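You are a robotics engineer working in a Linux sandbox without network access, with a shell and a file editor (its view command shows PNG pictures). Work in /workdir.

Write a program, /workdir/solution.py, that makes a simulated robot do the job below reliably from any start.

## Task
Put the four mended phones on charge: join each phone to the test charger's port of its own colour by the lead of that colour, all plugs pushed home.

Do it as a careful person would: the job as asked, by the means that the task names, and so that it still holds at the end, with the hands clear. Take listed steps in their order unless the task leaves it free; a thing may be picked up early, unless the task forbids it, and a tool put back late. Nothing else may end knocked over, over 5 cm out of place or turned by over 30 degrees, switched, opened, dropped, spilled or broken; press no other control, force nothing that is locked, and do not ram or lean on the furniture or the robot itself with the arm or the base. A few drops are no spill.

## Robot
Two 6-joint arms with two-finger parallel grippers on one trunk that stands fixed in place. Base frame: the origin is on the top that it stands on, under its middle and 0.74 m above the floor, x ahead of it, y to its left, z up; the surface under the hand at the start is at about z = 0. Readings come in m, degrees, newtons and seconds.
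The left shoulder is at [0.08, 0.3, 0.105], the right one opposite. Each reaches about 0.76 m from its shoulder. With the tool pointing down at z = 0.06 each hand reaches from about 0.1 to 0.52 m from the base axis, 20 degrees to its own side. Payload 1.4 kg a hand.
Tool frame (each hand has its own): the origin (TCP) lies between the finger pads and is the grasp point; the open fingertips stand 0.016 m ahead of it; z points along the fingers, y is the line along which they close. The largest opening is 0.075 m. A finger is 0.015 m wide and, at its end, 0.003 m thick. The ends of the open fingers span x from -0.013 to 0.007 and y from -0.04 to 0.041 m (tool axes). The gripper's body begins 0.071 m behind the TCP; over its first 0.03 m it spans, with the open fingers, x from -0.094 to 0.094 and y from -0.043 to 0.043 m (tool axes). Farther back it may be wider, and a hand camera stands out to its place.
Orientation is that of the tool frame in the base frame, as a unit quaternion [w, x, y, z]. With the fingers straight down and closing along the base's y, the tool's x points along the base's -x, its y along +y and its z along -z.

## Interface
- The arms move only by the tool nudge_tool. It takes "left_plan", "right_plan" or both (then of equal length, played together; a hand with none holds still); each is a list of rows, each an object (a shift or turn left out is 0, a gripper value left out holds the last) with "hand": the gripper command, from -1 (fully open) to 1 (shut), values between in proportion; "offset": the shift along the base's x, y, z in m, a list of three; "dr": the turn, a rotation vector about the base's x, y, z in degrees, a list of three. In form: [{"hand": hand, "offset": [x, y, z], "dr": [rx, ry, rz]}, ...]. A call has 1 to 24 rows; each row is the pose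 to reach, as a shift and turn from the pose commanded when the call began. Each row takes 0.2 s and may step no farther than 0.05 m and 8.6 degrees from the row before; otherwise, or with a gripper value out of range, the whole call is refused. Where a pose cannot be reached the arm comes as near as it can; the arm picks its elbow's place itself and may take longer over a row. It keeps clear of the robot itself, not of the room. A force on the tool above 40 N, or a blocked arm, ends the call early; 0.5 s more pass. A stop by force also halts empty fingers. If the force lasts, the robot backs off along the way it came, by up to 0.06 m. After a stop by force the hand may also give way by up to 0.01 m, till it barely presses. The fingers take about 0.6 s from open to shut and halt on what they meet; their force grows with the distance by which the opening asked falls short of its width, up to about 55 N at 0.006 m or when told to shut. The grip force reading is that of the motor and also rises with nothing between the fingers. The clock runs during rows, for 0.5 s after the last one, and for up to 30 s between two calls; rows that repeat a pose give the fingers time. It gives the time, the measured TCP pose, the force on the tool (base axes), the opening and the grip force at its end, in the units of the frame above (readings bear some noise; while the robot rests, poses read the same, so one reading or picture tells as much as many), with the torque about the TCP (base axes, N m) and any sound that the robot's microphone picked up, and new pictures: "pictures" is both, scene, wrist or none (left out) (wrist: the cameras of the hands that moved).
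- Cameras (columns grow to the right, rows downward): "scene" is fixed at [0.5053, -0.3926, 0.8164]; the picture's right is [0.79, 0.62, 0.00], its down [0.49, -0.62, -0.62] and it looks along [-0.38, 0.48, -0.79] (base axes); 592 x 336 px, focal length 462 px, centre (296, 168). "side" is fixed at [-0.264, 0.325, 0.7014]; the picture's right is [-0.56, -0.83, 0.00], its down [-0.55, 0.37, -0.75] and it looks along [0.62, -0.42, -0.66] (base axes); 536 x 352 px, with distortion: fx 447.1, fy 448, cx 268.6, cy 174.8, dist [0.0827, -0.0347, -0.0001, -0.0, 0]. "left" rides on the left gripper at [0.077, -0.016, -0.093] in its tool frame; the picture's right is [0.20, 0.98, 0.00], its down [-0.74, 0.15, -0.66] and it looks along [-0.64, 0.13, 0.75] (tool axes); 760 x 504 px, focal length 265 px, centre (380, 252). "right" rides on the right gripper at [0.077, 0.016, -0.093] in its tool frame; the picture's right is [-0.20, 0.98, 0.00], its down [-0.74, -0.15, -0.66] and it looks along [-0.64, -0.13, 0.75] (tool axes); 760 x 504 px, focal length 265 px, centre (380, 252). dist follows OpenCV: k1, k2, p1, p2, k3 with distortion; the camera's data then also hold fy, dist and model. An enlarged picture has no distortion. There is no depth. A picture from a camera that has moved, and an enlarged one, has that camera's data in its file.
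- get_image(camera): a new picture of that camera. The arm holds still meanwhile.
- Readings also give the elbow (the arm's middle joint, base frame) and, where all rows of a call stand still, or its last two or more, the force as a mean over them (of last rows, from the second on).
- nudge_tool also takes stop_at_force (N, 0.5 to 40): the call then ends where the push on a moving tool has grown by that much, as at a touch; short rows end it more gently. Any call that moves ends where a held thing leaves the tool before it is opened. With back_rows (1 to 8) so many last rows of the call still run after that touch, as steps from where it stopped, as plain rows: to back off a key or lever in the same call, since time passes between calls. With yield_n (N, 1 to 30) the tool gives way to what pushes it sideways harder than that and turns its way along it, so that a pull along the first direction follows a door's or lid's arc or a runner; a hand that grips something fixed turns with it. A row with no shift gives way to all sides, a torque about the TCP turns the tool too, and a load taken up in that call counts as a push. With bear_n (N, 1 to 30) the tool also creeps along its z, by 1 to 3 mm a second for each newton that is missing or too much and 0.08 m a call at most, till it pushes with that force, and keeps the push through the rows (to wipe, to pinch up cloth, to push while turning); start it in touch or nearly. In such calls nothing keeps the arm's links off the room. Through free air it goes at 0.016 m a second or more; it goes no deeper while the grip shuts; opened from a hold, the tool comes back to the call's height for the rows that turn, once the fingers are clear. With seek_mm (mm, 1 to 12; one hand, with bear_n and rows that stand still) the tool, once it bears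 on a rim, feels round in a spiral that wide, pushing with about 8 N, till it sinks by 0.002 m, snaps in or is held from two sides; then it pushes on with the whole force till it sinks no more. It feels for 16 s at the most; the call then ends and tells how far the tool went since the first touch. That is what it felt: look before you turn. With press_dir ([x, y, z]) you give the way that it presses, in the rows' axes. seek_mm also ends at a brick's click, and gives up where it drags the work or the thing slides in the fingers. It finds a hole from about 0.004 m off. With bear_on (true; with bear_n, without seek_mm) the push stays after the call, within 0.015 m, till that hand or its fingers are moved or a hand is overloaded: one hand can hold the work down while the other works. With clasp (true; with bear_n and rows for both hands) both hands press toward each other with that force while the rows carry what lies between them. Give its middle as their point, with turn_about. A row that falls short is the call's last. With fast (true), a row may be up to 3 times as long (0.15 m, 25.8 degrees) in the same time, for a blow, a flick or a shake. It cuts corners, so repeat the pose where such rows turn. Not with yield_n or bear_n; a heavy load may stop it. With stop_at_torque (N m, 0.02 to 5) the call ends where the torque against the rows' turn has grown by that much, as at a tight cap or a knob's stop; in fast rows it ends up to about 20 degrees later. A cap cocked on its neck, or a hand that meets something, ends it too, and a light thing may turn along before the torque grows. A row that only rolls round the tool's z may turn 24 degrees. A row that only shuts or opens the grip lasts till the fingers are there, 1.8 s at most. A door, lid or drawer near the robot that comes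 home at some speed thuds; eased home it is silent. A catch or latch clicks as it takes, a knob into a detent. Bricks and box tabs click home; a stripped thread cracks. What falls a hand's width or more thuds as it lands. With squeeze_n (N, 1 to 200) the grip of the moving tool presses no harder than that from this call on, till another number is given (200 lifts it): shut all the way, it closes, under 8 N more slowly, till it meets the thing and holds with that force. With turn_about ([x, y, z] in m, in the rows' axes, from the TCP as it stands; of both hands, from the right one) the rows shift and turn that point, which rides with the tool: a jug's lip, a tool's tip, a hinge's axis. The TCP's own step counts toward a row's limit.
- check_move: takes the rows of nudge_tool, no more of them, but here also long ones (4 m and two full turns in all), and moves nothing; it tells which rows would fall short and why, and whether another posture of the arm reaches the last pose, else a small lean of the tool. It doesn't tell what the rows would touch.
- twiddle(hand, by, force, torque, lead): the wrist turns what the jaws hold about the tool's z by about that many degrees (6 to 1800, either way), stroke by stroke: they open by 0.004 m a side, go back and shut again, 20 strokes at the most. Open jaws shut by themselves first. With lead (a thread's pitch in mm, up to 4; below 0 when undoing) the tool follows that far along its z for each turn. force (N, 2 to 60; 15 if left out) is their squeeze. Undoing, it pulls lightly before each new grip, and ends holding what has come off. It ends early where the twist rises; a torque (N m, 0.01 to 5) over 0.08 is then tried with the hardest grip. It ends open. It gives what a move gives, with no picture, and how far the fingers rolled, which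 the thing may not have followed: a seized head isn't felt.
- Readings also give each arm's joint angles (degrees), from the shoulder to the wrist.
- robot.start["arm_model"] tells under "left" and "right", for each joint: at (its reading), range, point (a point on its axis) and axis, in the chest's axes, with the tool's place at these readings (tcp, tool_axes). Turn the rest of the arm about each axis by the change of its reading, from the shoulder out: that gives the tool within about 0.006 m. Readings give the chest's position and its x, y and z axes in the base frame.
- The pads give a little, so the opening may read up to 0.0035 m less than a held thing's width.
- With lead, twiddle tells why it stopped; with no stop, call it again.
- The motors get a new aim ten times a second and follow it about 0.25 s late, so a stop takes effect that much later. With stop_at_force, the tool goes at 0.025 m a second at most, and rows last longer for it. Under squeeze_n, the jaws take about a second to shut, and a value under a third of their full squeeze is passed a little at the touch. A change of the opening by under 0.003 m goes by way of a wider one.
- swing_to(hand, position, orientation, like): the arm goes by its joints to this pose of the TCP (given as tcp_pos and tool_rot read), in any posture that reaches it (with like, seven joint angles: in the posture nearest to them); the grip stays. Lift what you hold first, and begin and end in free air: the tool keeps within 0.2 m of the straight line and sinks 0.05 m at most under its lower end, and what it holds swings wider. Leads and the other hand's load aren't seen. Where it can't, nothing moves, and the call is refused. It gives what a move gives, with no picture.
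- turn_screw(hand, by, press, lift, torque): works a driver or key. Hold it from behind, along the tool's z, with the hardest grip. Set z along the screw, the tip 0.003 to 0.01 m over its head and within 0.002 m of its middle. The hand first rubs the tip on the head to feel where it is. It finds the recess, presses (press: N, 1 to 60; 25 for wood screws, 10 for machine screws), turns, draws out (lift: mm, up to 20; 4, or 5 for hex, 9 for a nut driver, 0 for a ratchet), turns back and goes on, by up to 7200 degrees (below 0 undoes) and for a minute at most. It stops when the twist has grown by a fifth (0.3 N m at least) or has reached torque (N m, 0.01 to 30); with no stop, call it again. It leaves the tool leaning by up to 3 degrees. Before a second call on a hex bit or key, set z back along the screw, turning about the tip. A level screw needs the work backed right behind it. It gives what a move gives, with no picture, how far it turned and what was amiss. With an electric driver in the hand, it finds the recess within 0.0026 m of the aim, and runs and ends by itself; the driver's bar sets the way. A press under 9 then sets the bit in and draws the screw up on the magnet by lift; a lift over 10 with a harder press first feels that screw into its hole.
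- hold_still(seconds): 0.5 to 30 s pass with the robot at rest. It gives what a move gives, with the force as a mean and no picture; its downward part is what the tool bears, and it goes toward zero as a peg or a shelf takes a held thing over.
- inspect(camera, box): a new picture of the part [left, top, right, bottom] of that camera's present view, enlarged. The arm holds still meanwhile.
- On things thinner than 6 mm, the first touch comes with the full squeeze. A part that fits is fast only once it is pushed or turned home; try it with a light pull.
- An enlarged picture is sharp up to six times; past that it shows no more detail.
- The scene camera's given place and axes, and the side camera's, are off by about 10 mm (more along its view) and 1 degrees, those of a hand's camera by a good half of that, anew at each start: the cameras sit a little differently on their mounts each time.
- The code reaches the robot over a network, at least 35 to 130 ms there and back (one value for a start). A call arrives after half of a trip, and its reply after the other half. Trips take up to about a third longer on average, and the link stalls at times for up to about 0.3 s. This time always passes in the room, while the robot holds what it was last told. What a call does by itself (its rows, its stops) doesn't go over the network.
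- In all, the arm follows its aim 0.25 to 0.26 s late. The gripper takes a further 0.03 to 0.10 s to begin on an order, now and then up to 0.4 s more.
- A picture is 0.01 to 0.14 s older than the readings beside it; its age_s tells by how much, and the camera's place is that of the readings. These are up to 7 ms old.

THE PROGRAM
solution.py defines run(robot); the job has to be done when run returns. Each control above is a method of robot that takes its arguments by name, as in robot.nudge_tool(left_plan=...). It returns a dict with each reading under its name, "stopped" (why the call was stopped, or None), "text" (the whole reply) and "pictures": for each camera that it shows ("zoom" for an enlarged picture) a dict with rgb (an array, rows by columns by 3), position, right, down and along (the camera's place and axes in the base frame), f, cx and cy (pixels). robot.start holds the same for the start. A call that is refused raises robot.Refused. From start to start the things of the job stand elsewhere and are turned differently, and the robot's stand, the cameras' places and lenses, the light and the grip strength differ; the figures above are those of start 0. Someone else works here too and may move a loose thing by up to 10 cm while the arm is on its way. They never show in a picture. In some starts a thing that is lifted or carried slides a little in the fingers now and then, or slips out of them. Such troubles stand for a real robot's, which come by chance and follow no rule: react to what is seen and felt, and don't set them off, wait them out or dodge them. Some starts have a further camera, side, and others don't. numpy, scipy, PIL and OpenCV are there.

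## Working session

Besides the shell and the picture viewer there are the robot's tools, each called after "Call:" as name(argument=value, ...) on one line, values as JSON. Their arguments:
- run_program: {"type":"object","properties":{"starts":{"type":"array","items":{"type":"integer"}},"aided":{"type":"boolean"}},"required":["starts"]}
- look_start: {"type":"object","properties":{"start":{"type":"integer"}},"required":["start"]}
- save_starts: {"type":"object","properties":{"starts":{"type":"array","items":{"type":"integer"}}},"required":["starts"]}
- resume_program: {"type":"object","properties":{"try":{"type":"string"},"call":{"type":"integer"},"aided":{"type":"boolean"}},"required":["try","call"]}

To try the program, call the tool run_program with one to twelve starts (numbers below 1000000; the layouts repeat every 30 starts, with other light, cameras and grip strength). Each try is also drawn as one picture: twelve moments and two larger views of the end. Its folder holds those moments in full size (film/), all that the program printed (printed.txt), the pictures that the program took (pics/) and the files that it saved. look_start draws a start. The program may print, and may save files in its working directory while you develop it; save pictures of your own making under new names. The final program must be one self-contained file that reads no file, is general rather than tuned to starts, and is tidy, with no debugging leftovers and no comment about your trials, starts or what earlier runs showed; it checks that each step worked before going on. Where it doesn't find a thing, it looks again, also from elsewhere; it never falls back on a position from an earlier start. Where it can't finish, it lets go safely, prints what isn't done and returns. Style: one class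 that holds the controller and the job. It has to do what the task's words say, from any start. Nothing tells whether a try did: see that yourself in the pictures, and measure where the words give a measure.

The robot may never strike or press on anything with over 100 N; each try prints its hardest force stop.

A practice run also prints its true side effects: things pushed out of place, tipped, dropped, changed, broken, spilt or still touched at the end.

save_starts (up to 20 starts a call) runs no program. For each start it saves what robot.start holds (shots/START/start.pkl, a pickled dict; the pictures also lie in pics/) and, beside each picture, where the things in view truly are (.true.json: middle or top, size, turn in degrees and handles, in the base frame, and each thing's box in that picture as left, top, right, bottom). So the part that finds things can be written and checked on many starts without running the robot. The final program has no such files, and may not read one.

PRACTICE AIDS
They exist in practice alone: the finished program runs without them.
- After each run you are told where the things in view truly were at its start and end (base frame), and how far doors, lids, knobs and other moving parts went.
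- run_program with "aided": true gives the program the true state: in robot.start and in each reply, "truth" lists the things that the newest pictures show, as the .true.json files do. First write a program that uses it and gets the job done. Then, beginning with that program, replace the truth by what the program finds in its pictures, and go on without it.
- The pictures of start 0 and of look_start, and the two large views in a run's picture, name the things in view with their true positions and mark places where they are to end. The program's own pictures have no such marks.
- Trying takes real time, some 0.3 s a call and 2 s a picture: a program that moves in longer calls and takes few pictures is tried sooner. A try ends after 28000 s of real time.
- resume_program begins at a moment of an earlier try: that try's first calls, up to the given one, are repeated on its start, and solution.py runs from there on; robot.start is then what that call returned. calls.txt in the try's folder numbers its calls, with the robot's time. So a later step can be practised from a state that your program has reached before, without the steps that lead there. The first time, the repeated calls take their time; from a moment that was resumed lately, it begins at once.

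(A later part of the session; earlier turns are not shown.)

```bash
cd /workdir; cat src/a_geom.py src/a_plan.py
```

```text
"""Put four phones on charge: each lead joins the phone and the charger port of its own colour.

The hand cameras find the ports and the plugs. Each plug is picked up, measured in the hand,
lined up with its port by sight, pushed home and checked.
"""
from collections import Counter
from functools import lru_cache
from itertools import permutations

import cv2
import numpy as np
from scipy.ndimage import map_coordinates
from scipy.optimize import least_squares

HANDS = ("left", "right")
COLOURS = ("red", "green", "yellow", "blue")
KINDS = ("wide", "narrow")

# Sizes of the parts, m. A plug's frame lies in the middle of its body, x towards its metal tip.
BODY = {"wide": np.array([0.0240, 0.0160, 0.0080]), "narrow": np.array([0.0210, 0.0120, 0.0070])}
BODY_RADIUS = 0.002
SHELL = {"wide": 0.010, "narrow": 0.007}
SLOT = {"wide": np.array([0.01395, 0.00635]), "narrow": np.array([0.01025, 0.0044])}  # mid-rim
RIM = 0.00067
PORT_HEIGHT = 0.031
CABLE_LENGTH = 0.30
TETHER = 0.195  # farther apart than this, one plug tows the other

# The hand. TIP is the rear corner of the finger ends in the tool frame.
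TIP = np.array([0.0047, 0.0, 0.0185])
TIP_INSET = 0.0017
FULL_OPENING = 0.075
TILT = 25.0
GRIP_DEPTH = 0.005  # from the rear of a plug's body to TIP
CARRY_HEIGHT = 0.064  # of the TCP with a plug in the fingers
TRAVEL_HEIGHT = 0.082
JOINTS = [0, 1, 3, 4, 5, 6]
DEADBAND = np.radians([0.45, 1.2, 1.0, 0.7, 0.85, 0.65])
STIFFNESS = np.array([80.0, 80.0, 80.0, 10.0, 10.0, 10.0])  # N m / rad
CORNERS = np.array([[a, b, c] for a in (-1, 1) for b in (-1, 1) for c in (-1, 1)], float)
TABLE = np.stack(np.meshgrid(np.arange(0.05, 0.50, 0.001), np.arange(-0.50, 0.55, 0.001), 0.004), -1)[:, :, 0]


# ---------------------------------------------------------------- geometry

def rot(vector):
    return cv2.Rodrigues(np.asarray(vector, float))[0]


def rotvec(matrix):
    skew = np.array([matrix[2, 1] - matrix[1, 2], matrix[0, 2] - matrix[2, 0], matrix[1, 0] - matrix[0, 1]]) / 2
    sine, cosine = np.linalg.norm(skew), (np.trace(matrix) - 1) / 2
    if sine < 1e-6:
        return skew if cosine > 0 else cv2.Rodrigues(np.ascontiguousarray(matrix))[0].ravel()
    return skew / sine * np.arctan2(sine, cosine)


def frame(position=(0, 0, 0), axes=np.eye(3)):
    pose = np.eye(4)
    pose[:3, :3], pose[:3, 3] = axes, position
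    return pose


def inv(pose):
    return frame(-pose[:3, :3].T @ pose[:3, 3], pose[:3, :3].T)


def apply(pose, points):
    return np.asarray(points) @ pose[:3, :3].T + pose[:3, 3]


def unit(vectors):
    return vectors / (np.linalg.norm(vectors, axis=-1, keepdims=True) + 1e-12)


def square_up(matrix):
    u, _, vt = np.linalg.svd(matrix)
    return u @ vt


def quaternion_matrix(quaternion):
    w, v = quaternion[0], np.array(quaternion[1:], float)
    return rot(unit(v) * 2 * np.arctan2(np.linalg.norm(v), w))


def heading(pose):
    return np.arctan2(pose[1, 0], pose[0, 0])


def level(position, yaw):
    return frame(position, rot([0, 0, yaw]))


def hand_axes(yaw, tilt):
    """Tool axes with the camera looking along yaw (rad) and the fingers leaning ahead by tilt (deg)."""
    return rot([0, 0, yaw]) @ rot([0, -np.radians(tilt), 0]) @ np.diag([-1.0, 1.0, -1.0])


def pitch(pose):
    return -np.arcsin(pose[2, 0])


def unrolled(pose):
    return frame(pose[:3, 3], rot([0, 0, heading(pose)]) @ rot([0, pitch(pose), 0]))


def raised(pose, height):
    """The pose, lifted to at least this height."""
    return frame([0, 0, max(0.0, height - pose[2, 3])]) @ pose


def grip_pose(kind, tilt=TILT):
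    """The tool in the frame of a plug that it grips."""
    axes = hand_axes(0, tilt)
    return frame(np.array([GRIP_DEPTH - BODY[kind][0] / 2, 0, -BODY[kind][2] / 2]) - axes @ TIP, axes)


def nose_of(kind):
    """The end of a plug's metal tip, in the plug's frame."""
    return frame([BODY[kind][0] / 2 + SHELL[kind], 0, 0])


def between(a, b, share):
    turn = rot(rotvec(b[:3, :3] @ a[:3, :3].T) * share)
    return frame(a[:3, 3] + (b[:3, 3] - a[:3, 3]) * share, turn @ a[:3, :3])


def gap(a, b):
    """Distance (m) and angle (deg) between two poses."""
    return np.linalg.norm(a[:3, 3] - b[:3, 3]), np.degrees(np.linalg.norm(rotvec(a[:3, :3] @ b[:3, :3].T)))


def forward(chain, q, jacobian=False):
    """Tool pose at joint angles q, and on request its Jacobian."""
    turn, shift, axes, points = np.eye(3), np.zeros(3), [], []
    for axis, point, angle in zip(chain["axes"], chain["points"], q - chain["home"]):
        axes.append(turn @ axis)
        points.append(turn @ point + shift)
        step = rot(axis * angle)
        shift = shift + turn @ (point - step @ point)
        turn = turn @ step
    pose = frame(shift, turn) @ chain["tool"]
    if not jacobian:
        return pose
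    axes = np.array(axes)
    return pose, np.vstack([np.cross(axes, pose[:3, 3] - np.array(points)).T, axes.T])


def inverse(chain, pose, q):
    """Joint angles near q that reach the pose, or None."""
    q = np.array(q, float)
    for _ in range(40):
        now, jac = forward(chain, q, True)
        error = np.r_[pose[:3, 3] - now[:3, 3], rotvec(pose[:3, :3] @ now[:3, :3].T)]
        if np.abs(error).max() < 1e-6:
            return q
        step = np.linalg.solve(jac.T @ jac + 1e-7 * np.eye(6), jac.T @ error)
        q += step * min(1.0, 0.4 / np.abs(step).max())
    return None



# ---------------------------------------------------------------- the leads on the table

def partner_of(name):
    return name[0], KINDS[name[1] == "wide"]


def lead_shape(first, second):
    """Plan view of a lead between two plug poses: points from the middle of one plug to that of the other."""
    ends = [pose[:2, 3] - 0.011 * pose[:2, 0] for pose in (first, second)]
    t, reach = np.linspace(0, 1, 36)[:, None], np.arange(0.02, 0.25, 0.005)[:, None, None]
    curves = ((1 - t) ** 3 * ends[0] + 3 * t * (1 - t) ** 2 * (ends[0] - reach * first[:2, 0])
              + 3 * t ** 2 * (1 - t) * (ends[1] - reach * second[:2, 0]) + t ** 3 * ends[1])
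    lengths = np.linalg.norm(np.diff(curves, axis=1), axis=2).sum(1)
    return np.vstack([first[:2, 3], curves[np.abs(lengths - CABLE_LENGTH).argmin()], second[:2, 3]])


def lead_obstacle(poses, seated):
    """A lead as discs (x, y, radius) for the fingers to keep out of; it hangs high near a plug that is plugged in."""
    points = lead_shape(*poses)
    run = np.r_[0, np.cumsum(np.linalg.norm(np.diff(points, axis=0), axis=1))]
    radius = np.full(len(points), 0.008)
    for high, along in zip(seated, (run, run[-1] - run)):
        if high:
            radius = np.maximum(radius, np.interp(along, [0.02, 0.04, 0.13], [0.017, 0.012, 0.008]))
    return np.c_[points, radius]


def hindrance(plug, kind, discs):
    """How much discs are in the way of the fingers that come for a plug, from 0 to 1."""
    if not len(discs):
        return 0.0
    grip = plug[:2, 3] + np.array([[-0.014], [-0.006], [0.002]]) * plug[:2, 0]
    room = (np.linalg.norm(grip[:, None] - discs[:, :2], axis=2) - discs[:, 2]).min() - BODY[kind][1] / 2
    return float(np.interp(room, [0.0, 0.006, 0.011, 0.025], [1.0, 0.8, 0.08, 0.0]))


def towed(plug, partner):
    """Where a loose plug ends up when its partner is taken to a pose."""
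    offset = plug[:2, 3] - partner[:2, 3]
    excess = max(0.0, np.linalg.norm(offset) - TETHER)
    turn = np.sign(offset[1]) * min(0.8, 9 * excess)
    return level(plug[:3, 3] - np.r_[unit(offset) * excess, 0], heading(plug) + turn)


@lru_cache(maxsize=None)
def orders_of(names):
    """All orders of plugging in that take a lead's wide plug first.

    For each order, plug and lead: which of that lead's plugs (wide 1, narrow 2) go in before this plug does.
    """
    ranks = np.array([rank for rank in permutations(range(len(names)))
                      if all(rank[k] > rank[names.index(partner_of(name))] for k, name in enumerate(names)
                             if name[1] == "narrow" and partner_of(name) in names)])
    before = np.zeros(ranks.shape + (len(COLOURS),), int)
    for k, (colour, kind) in enumerate(names):
        before[..., COLOURS.index(colour)] += (ranks[:, [k]] < ranks) * (1 + KINDS.index(kind))
    return before
```

```bash
cd /workdir; cat src/b_vision.py
```

```text
# ---------------------------------------------------------------- pictures

def rays(pic, pixels):
    """Unit rays, in the camera's frame, through pixels."""
    flat = (np.atleast_2d(pixels) + 0.5 - [pic["cx"], pic["cy"]]) / pic["f"]
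    return unit(np.c_[flat, np.ones(len(flat))])


def project(pic, points):
    points = np.asarray(points)
    return points[..., :2] / np.maximum(points[..., 2:], 1e-3) * pic["f"] + [pic["cx"] - 0.5, pic["cy"] - 0.5]


def sample(image, pixels):
    where = [pixels[..., 1], pixels[..., 0]]
    if image.ndim == 2:
        return map_coordinates(image, where, order=1, mode="nearest")
    return np.stack([map_coordinates(image[..., c], where, order=1, mode="nearest") for c in range(3)], -1)


def in_picture(pic, pixels, margin=3):
    height, width = pic["rgb"].shape[:2]
    u, v = pixels[..., 0], pixels[..., 1]
    return (u > margin) & (v > margin) & (u < width - 1 - margin) & (v < height - 1 - margin)


def smooth(pic):
    if "smooth" not in pic:
        pic["smooth"] = cv2.GaussianBlur(pic["rgb"].astype(np.float32), (0, 0), 0.7)
    return pic["smooth"]


def likeness(rgb, colour):
    """How much of a colour each pixel shows: about 1 on a lead, below 0.5 on wood and greys."""
    r, g, b = rgb[..., 0], rgb[..., 1], rgb[..., 2]
    top = np.maximum(rgb.max(-1), 25)
    if colour == "red":
        return (r - np.maximum(g, b)) / top / 0.55 - 0.22
    if colour == "green":
        return (g - np.maximum(r, b)) / top / 0.55 + 0.15
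    if colour == "blue":
        return (np.minimum(b - r, 2.2 * (b - g))) / top / 0.7
    return (np.minimum(r, g) - b) / top / 0.32 - 0.9


def colour_map(pic, colour):
    if colour not in pic:
        pic[colour] = likeness(smooth(pic), colour)
    return pic[colour]


def finger_mask(pic):
    """Dark grey pixels."""
    rgb = smooth(pic)
    top = rgb.max(-1)
    return (top < 115) & (top - rgb.min(-1) < 8 + 0.27 * top)


def find_slots(pic):
    """Dark four-sided holes in coloured faces: a list of (colour, middle pixel, area in px)."""
    found = []
    grey = smooth(pic).mean(-1)
    for colour in COLOURS:
        mask = (colour_map(pic, colour) > 0.55).astype(np.uint8)
        outlines, tree = cv2.findContours(mask, cv2.RETR_CCOMP, cv2.CHAIN_APPROX_NONE)
        for outline, links in zip(outlines, tree[0] if outlines else []):
            area = cv2.contourArea(outline)
            if links[3] < 0 or area < 60 or area < 0.8 * cv2.contourArea(cv2.convexHull(outline)):
                continue
            middle = outline[:, 0].mean(0)
            if sample(grey, middle[None])[0] < 110:
                found.append((colour, middle, area))
    return found


def slot_outline(kind):
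    """Points along the middle of a port's rim, and their outward normals, in the port's frame."""
    points, normals = [], []
    half = SLOT[kind] / 2
    for axis, count in ((1, 20), (0, 8)):
        for sign in (-1, 1):
            for along in np.linspace(-1, 1, count) * (half[1 - axis] - 0.0007):
                point, normal = np.zeros(3), np.zeros(3)
                point[1 + axis], point[2 - axis], normal[1 + axis] = sign * half[axis], along, sign
                points.append(point)
                normals.append(normal)
    return np.array(points), np.array(normals)


def rim_points(pic, colour, kind, port, reach):
    """Where the bright rim shows, within reach (m) of where a port pose puts it.

    Gives the model points, the pixels found for them and the rim's normals in the picture.
    """
    points, normals = slot_outline(kind)
    steps = np.linspace(-reach, reach, 41)

    def across(offsets):
        return project(pic, apply(port, points[:, None] + offsets[..., None] * normals[:, None]))

    white = smooth(pic).min(-1)
    side = max(1.1 * RIM, 3.0 * port[2, 3] / pic["f"])
    inner, outer = across(steps[None] - side), across(steps[None] + side)
    ridge = sample(white, across(steps[None])) - np.maximum(sample(white, inner), sample(white, outer))
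    hole, face = sample(smooth(pic), inner), sample(colour_map(pic, colour), outer)
    ridge[(face < 0.45) | (hole.max(-1) > 150) | (likeness(hole, colour) > face - 0.25)] = 0
    best = ridge.argmax(1)
    fine = steps[best][:, None] + np.linspace(-side, side, 21)
    profile = sample(white, across(fine))
    floor = np.maximum(profile[:, 0], profile[:, -1])[:, None]
    weight = np.maximum(profile - floor - 0.25 * (profile.max(1, keepdims=True) - floor), 0)
    offsets = (weight * fine).sum(1, keepdims=True) / (weight.sum(1, keepdims=True) + 1e-9)
    pixels = across(offsets)[:, 0]
    tangent = unit(project(pic, apply(port, points + 1e-4 * np.cross(normals, [1, 0, 0])))
                   - project(pic, apply(port, points)))
    strength = ridge.max(1)
    good = (strength > max(8, 0.3 * np.percentile(strength, 90))) & (weight.sum(1) > 0) & in_picture(pic, pixels)
    return points[good], pixels[good], np.c_[-tangent[:, 1], tangent[:, 0]][good]


def moved(pose, change):
    """The pose shifted by change[:3] and turned about its origin by change[3:], both in its own axes."""
    return pose @ frame(change[:3], rot(change[3:]))


def fit_port(pic, colour, kind, guess, spread, turn=1.0, reach=0.002):
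    """Pose of a port in the camera's frame (x into the port), or None.

    The guess is trusted to spread (m) along the line of sight and to turn (deg).
    """
    sight = guess[:3, :3].T @ unit(guess[:3, 3])
    change = np.zeros(6)
    for reach in (reach, reach / 2, 0.0005):
        points, pixels, normals = rim_points(pic, colour, kind, moved(guess, change), reach)
        if len(points) < 12:
            return None

        def misfit(x):
            off = ((project(pic, apply(moved(guess, x), points)) - pixels) * normals).sum(1)
            pull = np.r_[x[:3] / 0.01, x[:3] @ sight / spread, x[3:] / np.radians(turn)]
            return np.r_[np.sign(off) * np.sqrt(np.log1p((off / 0.7) ** 2)), pull]

        change = least_squares(misfit, change, x_scale=[0.001] * 3 + [0.01] * 3, method="lm").x
    pose = moved(guess, change)
    good = np.abs(((project(pic, apply(pose, points)) - pixels) * normals).sum(1)) < 1.2
    ends = np.abs(points[:, 1]) > SLOT[kind][0] / 2 - 1e-6
    if (good & ends).sum() < 3 or (good & ~ends).sum() < 8:
        return None
    return {"pose": pose, "share": good.sum() / 56, "points": points[good], "pixels": pixels[good],
            "normals": normals[good]}


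def other_colours(pic, colour):
    return np.any([colour_map(pic, other) > 0.6 for other in COLOURS if other != colour], 0)


def outline_points(pic, colour, cut):
    """Sub-pixel edge points of a colour's patches, with their outward normals."""
    if (colour, cut) not in pic:
        mask = (colour_map(pic, colour) > cut).astype(np.uint8)
        points, normals = [np.zeros((0, 2))], [np.zeros((0, 2))]
        lag, stride = (4, 3) if pic["f"] > 600 else (2, 1)
        for outline in cv2.findContours(mask, cv2.RETR_LIST, cv2.CHAIN_APPROX_NONE)[0]:
            if len(outline) > 20:
                chain = outline[:, 0].astype(float)
                tangent = unit(np.roll(chain, -lag, 0) - np.roll(chain, lag, 0))
                points.append(chain[::stride])
                normals.append(np.c_[-tangent[:, 1], tangent[:, 0]][::stride])
        points, normals = np.vstack(points), np.vstack(normals)
        steps = np.arange(-lag + 0.5, lag + 1.01, 0.5)
        profile = sample(smooth(pic), points[:, None] + steps[:, None] * normals[:, None])
        chroma = profile - 0.75 * profile.mean(-1, keepdims=True)
        jump = unit(chroma[:, -1] - chroma[:, 0])
        slope = np.maximum((np.diff(chroma, axis=1) * jump[:, None]).sum(-1), 0) ** 2
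        points = points + normals * ((slope * (steps[1:] - 0.25)).sum(1) / (slope.sum(1) + 1e-9))[:, None]
        keep = in_picture(pic, points)
        pic[colour, cut] = points[keep], normals[keep]
    return pic[colour, cut]


def outline_distance(directions, plug, kind):
    """How far rays pass outside a plug body's outline, m; below 0 inside."""
    along = unit(plug[:3, 3])
    right = unit(np.cross([0, 1, 0], along))
    view = np.array([right, np.cross(along, right), along])
    corners = apply(plug, CORNERS * (BODY[kind] / 2 - BODY_RADIUS)) @ view.T
    directions = directions @ view.T
    flat = corners[:, :2] / corners[:, 2:]
    first = cv2.convexHull((flat * 1000).astype(np.float32), returnPoints=False).ravel()
    second = np.roll(first, -1)
    edge = flat[second] - flat[first]
    offset = (directions[:, :2] / directions[:, 2:])[:, None] - flat[first]
    share = np.clip((offset * edge).sum(2) / (edge * edge).sum(1), 0, 1)
    distance = np.linalg.norm(offset - share[..., None] * edge, axis=2)
    nearest, rows = distance.argmin(1), np.arange(len(directions))
    inside = (edge[:, 0] * offset[..., 1] - edge[:, 1] * offset[..., 0] > 0).all(1)
    share = share[rows, nearest]
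    depth = (1 - share) * corners[first[nearest], 2] + share * corners[second[nearest], 2]
    return np.where(inside, -1, 1) * distance[rows, nearest] * depth - BODY_RADIUS


def body_outline(pic, plug, kind, tip=False):
    """A plug body's outline in the picture, as a polygon; on request with its metal tip."""
    ball = unit(np.array([[a, b, c] for a in range(-2, 3) for b in range(-2, 3) for c in range(-2, 3)], float))
    surface = ((CORNERS * (BODY[kind] / 2 - BODY_RADIUS))[:, None] + BODY_RADIUS * ball).reshape(-1, 3)
    if tip:
        surface = np.vstack([surface, apply(nose_of(kind), CORNERS * np.r_[0.001, SLOT[kind] / 2])])
    return cv2.convexHull(project(pic, apply(plug, surface)).astype(np.float32))[:, 0]


def fit_plug(pic, colour, kind, guess, spread, **options):
    """The best of the fits of a plug's outline; its top may mirror the room and look pale."""
    best = None
    for cut in (0.5, 0.33, 0.18):
        fit = fit_outline(pic, colour, kind, guess, np.array(spread), cut, **options)
        if fit and (not best or fit["share"] > 1.05 * best["share"]):
            best = fit
    return best


def fit_outline(pic, colour, kind, guess, spread, cut, gate=0.003, hidden=None, ends_only=False):
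    """Pose of a plug in the camera's frame from its outline, or None.

    spread: how far the guess may be off along (m) and about (deg) the plug's own axes.
    hidden: a mask of things in front, whose edges are not the plug's.
    ends_only: go by its front and rear edge alone, as the fingers cover its sides.
    """
    points, normals = outline_points(pic, colour, cut)
    near = rays(pic, points) @ unit(guess[:3, 3]) > np.cos((0.016 + gate) / np.linalg.norm(guess[:3, 3]))
    if hidden is not None:
        near &= sample(hidden.astype(np.float32), points + 4 * normals) < 0.5
    if ends_only:
        across = unit(np.diff(project(pic, apply(guess, [[0, 0, 0], [0, 0.001, 0]])), axis=0)[0])
        near &= np.abs(normals @ across) < 0.3
    points, normals = points[near], normals[near]
    if len(points) < 20:
        return None
    sight, beside = rays(pic, points), rays(pic, points + normals)
    pixel = np.linalg.norm(beside - sight, axis=1) * np.linalg.norm(guess[:3, 3])
    spread = np.r_[spread[:3], np.radians(spread[3:])]
    finest = max(0.00012, 0.45 * np.median(pixel))
    change = np.zeros(6)
    for gate in np.geomspace(gate, 3 * finest, 5):
        pose = moved(guess, change)
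        distance = outline_distance(sight, pose, kind)
        use = (np.abs(distance) < gate) & (outline_distance(beside, pose, kind) - distance > 0.8 * pixel)
        if use.sum() < 14:
            return None

        def misfit(x):
            off = outline_distance(sight[use], moved(guess, x), kind) / (gate / 3)
            return np.r_[np.sign(off) * np.sqrt(np.log1p(off ** 2) * 60 / max(use.sum(), 60)), x / spread]

        change = least_squares(misfit, change, x_scale=[0.001] * 3 + [0.05] * 3, method="lm", max_nfev=60).x
    pose = moved(guess, change)
    good = use & (np.abs(outline_distance(sight, pose, kind)) < 1.5 * finest)
    length = cv2.arcLength(body_outline(pic, pose, kind), True)
    return {"pose": pose, "share": good.sum() * (3.3 if pic["f"] > 600 else 1.1) / length, "pixels": points[good]}


def match_plug(pic, colour, place, turns, kinds, slack=0.007, hidden=None):
    """The plug that best explains a coloured patch near a place: (score, kind, pose in the camera's frame).

    turns: the axes, in the camera's frame, that the plug may have.
    """
    cell, half = 0.0005, 48
    reach = half + int(slack / cell)
    along = unit(place)
    right = unit(np.cross([0, 1, 0], along))
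    view = np.array([right, np.cross(along, right)])
    grid = np.arange(-reach, reach + 1) * cell
    pixels = project(pic, place + grid[None, :, None] * view[0] + grid[:, None, None] * view[1])
    patch = np.clip((sample(colour_map(pic, colour), pixels) - (0.3 if colour == "blue" else 0.5)) * 5, -1, 1) * in_picture(pic, pixels)
    if hidden is not None:
        patch *= 1 - sample(hidden.astype(np.float32), pixels)
    best = (-1.0, None, None)
    for kind in kinds:
        for axes in turns:
            def flat(points):
                return np.round((np.asarray(points) @ axes.T @ view.T / cell + half) * 16).astype(np.int32)

            hull = cv2.convexHull(flat(CORNERS * (BODY[kind] / 2 - BODY_RADIUS)))
            tail = flat([[-BODY[kind][0] / 2 - 0.001, 0, 0], [-BODY[kind][0] / 2 - 0.008, 0, 0]])
            mould = np.zeros((2 * half + 1,) * 2, np.float32)
            cv2.polylines(mould, [hull], True, -1, int(2 * (BODY_RADIUS + 0.003) / cell), shift=4)
            cv2.polylines(mould, [tail], False, 0, int(0.008 / cell), shift=4)
            cv2.polylines(mould, [tail], False, 2, int(0.003 / cell), shift=4)
            cv2.polylines(mould, [hull], True, 1, int(2 * BODY_RADIUS / cell), shift=4)
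            cv2.fillConvexPoly(mould, hull, 1, shift=4)
            scores = cv2.matchTemplate(patch.astype(np.float32), mould, cv2.TM_CCORR) / np.abs(mould).sum()
            _, score, _, corner = cv2.minMaxLoc(scores)
            if score > best[0]:
                best = (score, kind, frame(place + (np.array(corner) - reach + half) * cell @ view, axes))
    return best


def table_view(pic, hidden):
    """Which cells of the table a picture shows, and for each colour those that have it."""
    points = apply(inv(pic["pose"]), TABLE)
    pixels = project(pic, points)
    seen = in_picture(pic, pixels) & (points[..., 2] > 0.03)
    seen &= np.linalg.norm(TABLE - pic["pose"][:3, 3], axis=-1) < 1.8 * pic["pose"][2, 3]
    seen[seen] = sample(hidden.astype(np.float32), pixels[seen]) < 0.5
    masks = {colour: np.zeros(seen.shape, np.uint8) for colour in COLOURS}
    for colour, mask in masks.items():
        mask[seen] = sample(colour_map(pic, colour), pixels[seen]) > 0.5
    return seen, masks


def thick_patches(mask):
    """Places on the table where a colour's mask is broader than a cable."""
    mask = cv2.morphologyEx(mask, cv2.MORPH_OPEN, cv2.getStructuringElement(cv2.MORPH_ELLIPSE, (7, 7)))
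    count, labels, stats, _ = cv2.connectedComponentsWithStats(mask)
    places = []
    for k in range(1, count):
        if 60 < stats[k, 4] < 2500:
            cells = TABLE[labels == k]
            long = np.linalg.svd(cells - cells.mean(0), full_matrices=False)[2][0]
            ends = (-0.012, 0, 0.012) if stats[k, 4] > 700 else (0,)
            places += [cells.mean(0) + long * end for end in ends]
    return places


def match_port(pic, colour, kind, guess, cover, reach=0.004):
    """A partly hidden port, sought in the plane of its face: (pose, length of rim seen in m), or None.

    cover: the outline, in the picture, of the plug in front of it.
    """
    cell = 0.0001
    half = np.round(SLOT[kind] / 2 / cell).astype(int)
    side, span = int(round(RIM / cell)) + 1, int(reach / cell)
    y, z = np.meshgrid(*[np.arange(-n - span - side, n + span + side + 1) * cell for n in half])
    pixels = project(pic, apply(guess, np.stack([0 * y, y, z], -1)))
    mask = np.zeros(pic["rgb"].shape[:2], np.uint8)
    cv2.fillConvexPoly(mask, np.round(cover).astype(np.int32), 1)
    clear = sample(cv2.dilate(mask, np.ones((7, 7), np.uint8)), pixels) == 0
    rgb = sample(smooth(pic), pixels)
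    white, top, face = np.log(rgb.min(-1) + 12), rgb.max(-1), likeness(rgb, colour)
    total = 0
    for axis in (0, 1):
        for sign in (-1, 1):
            def beside(image, way):
                return np.roll(image, -way * sign * side, 1 - axis)

            ridge = np.clip((white - np.maximum(beside(white, 1), beside(white, -1))) / 0.5, 0, 1)
            ridge *= clear & (beside(face, 1) > 0.4) & ((beside(top, -1) < 0.8 * beside(top, 1)) | ~beside(clear, -1))
            line = np.zeros(2 * (half[::-1] + side) + 1, np.float32)
            index = [slice(side, -side)] * 2
            index[1 - axis] = side + half[axis] * (1 + sign)
            line[tuple(index)] = cell * (1 if axis else 2)
            total = total + cv2.matchTemplate(ridge.astype(np.float32), line, cv2.TM_CCORR)
    if total.max() < 0.002:
        return None
    weight = np.maximum(total - 0.93 * total.max(), 0)
    labels = cv2.connectedComponents((weight > 0).astype(np.uint8))[1]
    weight *= labels == labels.flat[total.argmax()]
    shift = (np.indices(total.shape) * weight).sum((1, 2)) / weight.sum() - span
    return guess @ frame([0, shift[1] * cell, shift[0] * cell]), total.max()
```

```bash
cd /workdir; cat src/c_arm.py
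```

```text
def find_fingertips(pic, dark):
    """Pixels of the two finger ends in a close picture of the open hand, or None."""
    mask = cv2.morphologyEx(dark[:-len(dark) // 6].astype(np.uint8), cv2.MORPH_OPEN, np.ones((3, 3), np.uint8))
    count, labels, stats, _ = cv2.connectedComponentsWithStats(mask)
    rooted = [k for k in range(1, count) if stats[k, 1] + stats[k, 3] == mask.shape[0] and stats[k, 4] > 600]
    rows, columns = np.nonzero(np.isin(labels, rooted))
    tips = []
    for half in (columns < mask.shape[1] / 2, columns >= mask.shape[1] / 2):
        if not half.any() or rows[half].min() < 5:
            return None
        top = rows[half].min()
        end = half & (rows < top + 0.007 * pic["f"])
        if np.ptp(columns[end]) > 0.04 * pic["f"]:
            return None
        tips.append([columns[end].mean(), top + 0.001 * pic["f"]])
    return np.array(tips)


class Trouble(Exception):
    """A step did not work."""


class PhoneCharging:
    """The controller of both arms, and the job."""

    def __init__(self, robot):
        self.robot = robot
        self.reading = robot.start
        self.arms = {hand: self.new_arm(hand) for hand in HANDS}
        self.ports = {}
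        self.sightings = []
        self.plugs = {}
        self.done = set()
        self.scores = {}  # of the plugs that were seen since the last move
        self.cables = {colour: np.zeros((0, 3)) for colour in COLOURS}
        self.sides = {}
        self.reach = {}
        self.setbacks = Counter()
        self.shifts = Counter()
        self.searched = False
        self.held = None
        self.row = level([0.42, 0, PORT_HEIGHT], 0)

    def note(self, *words):
        pass

    # ------------------------------------------------------------ the arms

    def new_arm(self, hand):
        start = self.robot.start
        model = start["arm_model"][hand]
        chest = frame(start["chest position"], np.array(start["chest axes"]).T)
        chain = {"home": np.radians(model["at"])[JOINTS],
                 "axes": unit(np.array(model["axis"])[JOINTS] @ chest[:3, :3].T),
                 "points": apply(chest, np.array(model["point"])[JOINTS]),
                 "tool": chest @ frame(model["tcp"], square_up(np.array(model["tool_axes"]).T))}
        pic = start["pictures"][hand]
        mount = inv(chain["tool"]) @ self.read_camera(pic)
        lens = {"f": pic["f"], "cx": pic["cx"], "cy": pic["cy"], "size": np.array(pic["rgb"].shape[1::-1])}
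        return {"chain": chain, "range": np.radians(model["range"])[JOINTS], "side": 1 if hand == "left" else -1,
                "q": chain["home"].copy(), "aim": chain["home"].copy(), "edges": np.array([-DEADBAND, DEADBAND]),
                "parked": True, "lens": lens, "read_mount": mount, "mount": mount.copy(), "error": np.zeros(9)}

    @staticmethod
    def read_camera(pic):
        return frame(pic["position"], square_up(np.array([pic["right"], pic["down"], pic["along"]]).T))

    def take(self, reply):
        """Keep a reply's readings; the joint angles are sharpened by the finer reading of the tool."""
        self.reading = reply
        for hand, arm in self.arms.items():
            coarse = np.radians(reply[hand + "_joint angles"])[JOINTS]
            pose, jac = forward(arm["chain"], coarse, True)
            turn = rotvec(quaternion_matrix(reply[hand + "_tool_rot"]) @ pose[:3, :3].T)
            error = np.r_[np.array(reply[hand + "_tcp_pos"]) - pose[:3, 3], turn]
            weight = np.array([14.0] * 3 + [1.0] * 3)
            system = np.vstack([jac * weight[:, None], np.eye(6)])
            arm["q"] = coarse + np.linalg.lstsq(system, np.r_[error * weight, np.zeros(6)], rcond=None)[0]
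        return reply

    def tool(self, hand, q=None, error=None):
        """Best estimate of the tool's true pose."""
        arm = self.arms[hand]
        q, error = arm["q"] if q is None else q, arm["error"] if error is None else error
        return forward(arm["chain"], q + error[:6]) @ frame(error[6:])

    def solve(self, hand, pose, near=None, margin=2.5):
        """Joint readings at which the tool truly has this pose, or None."""
        arm = self.arms[hand]
        near = arm["q"] if near is None else near
        q = inverse(arm["chain"], pose @ frame(-arm["error"][6:]), near + arm["error"][:6])
        if q is None:
            return None
        q = q - arm["error"][:6]
        low, high = (arm["range"] + np.radians([margin, -margin])).T
        return q if (q > low).all() and (q < high).all() else None

    def can_reach(self, hand, *poses):
        return all(self.solve(hand, pose, self.seed(hand, pose), margin=4.0) is not None for pose in poses)

    def seed(self, hand, pose):
        """Rough joint angles for a pose, to start the search from."""
        arm = self.arms[hand]
        offset = pose[:3, 3] - arm["chain"]["points"][0]
        bearing = np.arctan2(offset[1], offset[0])
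        yaw = np.arctan2(-pose[0, 1], pose[1, 1])
        return np.array([-arm["side"] * bearing, 0.3, 1.7, 0.9, np.pi / 2, arm["side"] * (yaw - bearing)])

    def send(self, hand, aims, **options):
        """Command joint aims, one to a row."""
        arm = self.arms[hand]
        grip = options.pop("grip", None)
        steps, last = [], arm["aim"]
        for aim in aims:
            distance, angle = gap(forward(arm["chain"], aim), forward(arm["chain"], last))
            count = int(max(1, np.ceil(distance / 0.045), np.ceil(angle / 7.5)))
            steps += [last + (aim - last) * (k + 1) / count for k in range(count)]
            last = aim
        for first in range(0, len(steps), 24):
            origin, rows = forward(arm["chain"], arm["aim"]), []
            for aim in steps[first:first + 24]:
                pose = forward(arm["chain"], aim)
                rows.append({"offset": (pose[:3, 3] - origin[:3, 3]).tolist(),
                             "dr": np.degrees(rotvec(pose[:3, :3] @ origin[:3, :3].T)).tolist()})
                if grip is not None:
                    rows[-1]["hand"] = float(grip)
            reply = self.take(self.robot.nudge_tool(**{hand + "_plan": rows}, **options))
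            arm["aim"] = aim
            if reply["stopped"] or "out of reach" in reply["text"]:
                self.note("SEND", reply["stopped"], reply["text"])
                arm["aim"] = arm["q"].copy()
                raise Trouble(f"the {hand} arm did not get through its move")
        return reply

    def follow(self, hand, path, learn=True, loads=None, **options):
        """Lead the joints along a path. Each aim runs ahead of its joint by its friction, and by loads if given."""
        arm = self.arms[hand]
        loads = np.zeros((len(path), 6)) if loads is None else loads
        middle, half = arm["edges"].mean(0), (arm["edges"][1] - arm["edges"][0]) / 2
        start, lead = arm["q"], arm["aim"] - arm["q"]
        marks = [start] + list(path)
        aims, way = [], np.zeros(6)
        for k in range(len(path)):
            ahead = marks[min(k + 3, len(path))] - marks[k]
            way = np.clip(way + ahead / np.radians(0.06), -1, 1) if k == 0 or len(path) - k > 2 else way
            if k == 0:
                aims += [start + lead + (middle + half * way - lead) * share for share in (0.5, 0.85)]
            aims.append(path[k] + middle + half * way + loads[k])
        reply = self.send(hand, aims + [aims[-1]], **options)
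        if learn:
            miss = np.clip(path[-1] - arm["q"], -0.01, 0.01) * (np.abs(way) == 1)
            arm["edges"] += miss * np.array([np.where(way < 0, 0.5, 0.15), np.where(way > 0, 0.5, 0.15)])
        return reply

    def plan(self, hand, poses, step=0.03, turn=6.0, least=1):
        """Joint path along straight lines through true tool poses, or None."""
        path, last, q = [], self.tool(hand), self.arms[hand]["q"]
        for pose in poses:
            distance, angle = gap(last, pose)
            count = int(max(least, np.ceil(distance / step - 1e-6), np.ceil(angle / turn - 1e-3)))
            for k in range(count):
                q = self.solve(hand, between(last, pose, (k + 1) / count), q, margin=1.5)
                if q is None:
                    return None
                path.append(q)
            last = pose
        return path

    def go(self, hand, *poses, step=0.03, turn=6.0, least=1, **options):
        path = self.plan(hand, poses, step, turn, least)
        if path is None:
            raise Trouble(f"the {hand} arm cannot reach")
        return self.follow(hand, path, **options)

    def travel(self, hand, pose, **options):
        """Take a hand to a pose by way of a height that clears the bench; the other hand makes room first."""
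        other = HANDS[hand == "left"]
        if not self.arms[other]["parked"]:
            self.park(other)
        self.arms[hand]["parked"] = False
        return self.go(hand, raised(self.tool(hand), TRAVEL_HEIGHT), raised(pose, TRAVEL_HEIGHT), pose, **options)

    def open_to(self, hand, width):
        arm = self.arms[hand]
        return self.send(hand, [arm["aim"]] * 3, grip=1 - 2 * width / FULL_OPENING)

    # ------------------------------------------------------------ the cameras

    def look(self, hand, point=None, zoom=1.0):
        """A picture from a hand's camera; with a point (camera frame), an enlarged one around it."""
        arm = self.arms[hand]
        if point is None:
            pic = dict(self.robot.get_image(camera=hand)["pictures"][hand])
        else:
            size = arm["lens"]["size"]
            corner = np.clip(project(arm["lens"], point) - size / zoom / 2, 0, size - size / zoom)
            box = [int(round(value)) for value in np.r_[corner, corner + size / zoom]]
            pic = dict(self.robot.inspect(camera=hand, box=box)["pictures"]["zoom"])
        q = inverse(arm["chain"], self.read_camera(pic) @ inv(arm["read_mount"]), arm["q"])
        pic.update(hand=hand, q=arm["q"] if q is None else q)
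        pic["pose"] = self.camera(hand, pic["q"])
        return pic

    def camera(self, hand, q=None, error=None):
        return self.tool(hand, q, error) @ self.arms[hand]["mount"]

    def look_at(self, hand, place, zoom):
        return self.look(hand, apply(inv(self.camera(hand)), place), zoom)

    def find_own_fingers(self, hand):
        """Tie the camera to the fingers by where it sees their open ends; the fingers are dark in every view."""
        arm = self.arms[hand]
        pic = self.look(hand, apply(inv(arm["read_mount"]), TIP), 3.0)
        arm["dark"] = arm.get("dark", True) & finger_mask(pic)
        tips = find_fingertips(pic, arm["dark"])
        if tips is None:
            return False
        sight = rays(pic, tips) @ arm["mount"][:3, :3].T
        span = np.array([0, self.reading[hand + "_grip_width"] + 2 * TIP_INSET, 0])
        ends = sight * np.linalg.lstsq(np.c_[-sight[0], sight[1]], span, rcond=None)[0][:, None]
        place = TIP - ends.mean(0)
        self.note("fingers", hand, (place - arm["read_mount"][:3, 3]) * 1e3, (ends[1] - ends[0]) * 1e3)
        if np.linalg.norm(ends[1] - ends[0] - span) > 0.003 or np.linalg.norm(place - arm["read_mount"][:3, 3]) > 0.018:
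            return False
        arm["mount"][:3, 3] = place
        return True

    def spot_ports(self, pic):
        """Measure every empty port that a picture shows; a port that is empty is not done."""
        upright = pic["pose"][:3, :3].T @ self.row[:3, :3]
        for colour, pixel, area in find_slots(pic):
            sight = rays(pic, pixel)[0]
            facing = abs(sight @ upright[:, 0])
            depths = {kind: pic["f"] * np.sqrt(np.prod(SLOT[kind] + RIM) * facing / sight[2] ** 3 / area)
                      for kind in KINDS}
            flanks = apply(frame(sight * depths["wide"], upright), [[0, y, 0] for y in (-0.018, 0.018)])
            same = sample(colour_map(pic, colour), project(pic, flanks)) > 0.5
            kind = "narrow" if same.all() else "wide"
            guess = frame(sight * depths[kind], upright)
            if same[0] != same[1] or abs((pic["pose"] @ guess)[2, 3] - PORT_HEIGHT) > 0.04:
                continue
            fit = fit_port(pic, colour, kind, guess, 0.02, turn=5.0)
            if fit and fit["share"] > 0.7:
                self.sightings.append((pic["hand"], pic["q"], (colour, kind), fit["pose"]))
                self.ports.setdefault((colour, kind), pic["pose"] @ fit["pose"])
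                self.done.discard((colour, kind))

    def calibrate(self):
        """Fit the places of the ports and the errors of both arms to all sightings of ports."""
        names = sorted(self.ports)

        def unpack(x):
            row = level([x[18], 0, PORT_HEIGHT], x[19])
            return row, {name: row @ frame(x[20 + 3 * k:23 + 3 * k]) for k, name in enumerate(names)}

        def misfit(x):
            ports, cameras, out = unpack(x)[1], {}, []
            for hand, q, name, seen in self.sightings:
                key = hand, q.tobytes()
                if key not in cameras:
                    cameras[key] = inv(self.camera(hand, q, x[:9] if hand == "left" else x[9:18]))
                expected = cameras[key] @ ports[name]
                off, sight = seen[:3, 3] - expected[:3, 3], unit(seen[:3, 3])
                out += [(off - 0.6 * (off @ sight) * sight) / 0.0012,
                        rotvec(seen[:3, :3] @ expected[:3, :3].T) / np.radians(1.5)]
            out = np.concatenate(out)
            return np.r_[np.sign(out) * 2 * np.sqrt(np.log1p(out ** 2 / 4)), x / spread]

        spread = np.r_[([0.035] * 6 + [0.003] * 3) * 2, 10, 1, [0.001, 10, 0.001] * len(names)]
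        ahead = np.median([port[0, 3] for port in self.ports.values()])
        guess = np.r_[self.arms["left"]["error"], self.arms["right"]["error"], ahead, heading(self.row),
                      np.ravel([[0, self.ports[name][1, 3], 0] for name in names])]
        x = least_squares(misfit, guess, x_scale=np.minimum(spread, 0.03), method="lm", max_nfev=1500).x
        self.arms["left"]["error"], self.arms["right"]["error"] = x[:9], x[9:18]
        self.row, self.ports = unpack(x)
        self.note("calib", len(self.sightings), np.degrees(x[:6]), x[6:9] * 1e3, np.degrees(x[9:15]), x[15:18] * 1e3,
                  "\n row", x[18], np.degrees(x[19]), {n: (p[:3, 3] * 1e3).round(1).tolist() for n, p in self.ports.items()},
                  "\n rms", np.sqrt((misfit(x)[:-len(x)].reshape(-1, 6) ** 2).mean(0)))

    def park(self, hand):
        side = self.arms[hand]["side"]
        self.travel(hand, frame([0.37, 0.30 * side, 0.13], hand_axes(0, 10)))
        self.arms[hand]["parked"] = True

    def middle(self):
        """Pose of the middle of the charger's face."""
        across = [port[1, 3] for name, port in self.ports.items() if name[1] == "wide"]
        y = np.mean(across) if across else 0.0
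        return frame([self.row[0, 3] - y * np.tan(heading(self.row)), y, PORT_HEIGHT], self.row[:3, :3])

    def view_row(self, hand, back, across, height, yaw, tilt):
        """Look for ports from a place given from the charger; across and yaw count towards the hand's own side."""
        side, middle = self.arms[hand]["side"], self.middle()
        y = side * np.clip(side * middle[1, 3] + across, -0.03, 0.33)
        pose = frame([middle[0, 3] - back, y, height], hand_axes(np.radians(yaw * side), tilt))
        if not self.can_reach(hand, pose):
            return
        self.travel(hand, pose, grip=-1)
        camera = self.camera(hand)[:3, 3]
        for turn in (-22, 22):
            y = camera[1] + (middle[0, 3] - camera[0]) * np.tan(np.radians(yaw * side + turn))
            self.spot_ports(self.look_at(hand, [middle[0, 3], y, PORT_HEIGHT], 3.0))
        if self.ports:
            self.row[0, 3] = np.median([port[0, 3] for port in self.ports.values()])

    def survey(self):
        """Find the eight ports, and learn each arm's errors from them."""
        for hand in HANDS:
            side = self.arms[hand]["side"]
            for x, y, yaw in ((0.24, 0.14, 0), (0.25, 0.05, -20), (0.22, 0.10, 15), (0.28, 0.0, -45)):
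                self.travel(hand, frame([x, y * side, 0.075], hand_axes(np.radians(yaw * side), 0)), grip=-1)
                if self.find_own_fingers(hand):
                    break
            for view in ((0.08, 0.06, 0.10, 0, 25), (0.06, -0.03, 0.09, 20, 30), (0.07, 0.15, 0.09, -30, 25),
                         (0.05, 0.19, 0.09, 0, 25)):
                self.view_row(hand, *view)
        for hand in HANDS[::-1]:
            for view in ((0.09, 0.28, 0.08, 0, 25), (0.09, 0.12, 0.08, 0, 25), (0.09, 0.0, 0.08, 0, 25)):
                if len(self.ports) < len(COLOURS) * len(KINDS):
                    self.view_row(hand, *view)
        if not self.ports:
            raise Trouble("no port can be seen")
        self.calibrate()
```

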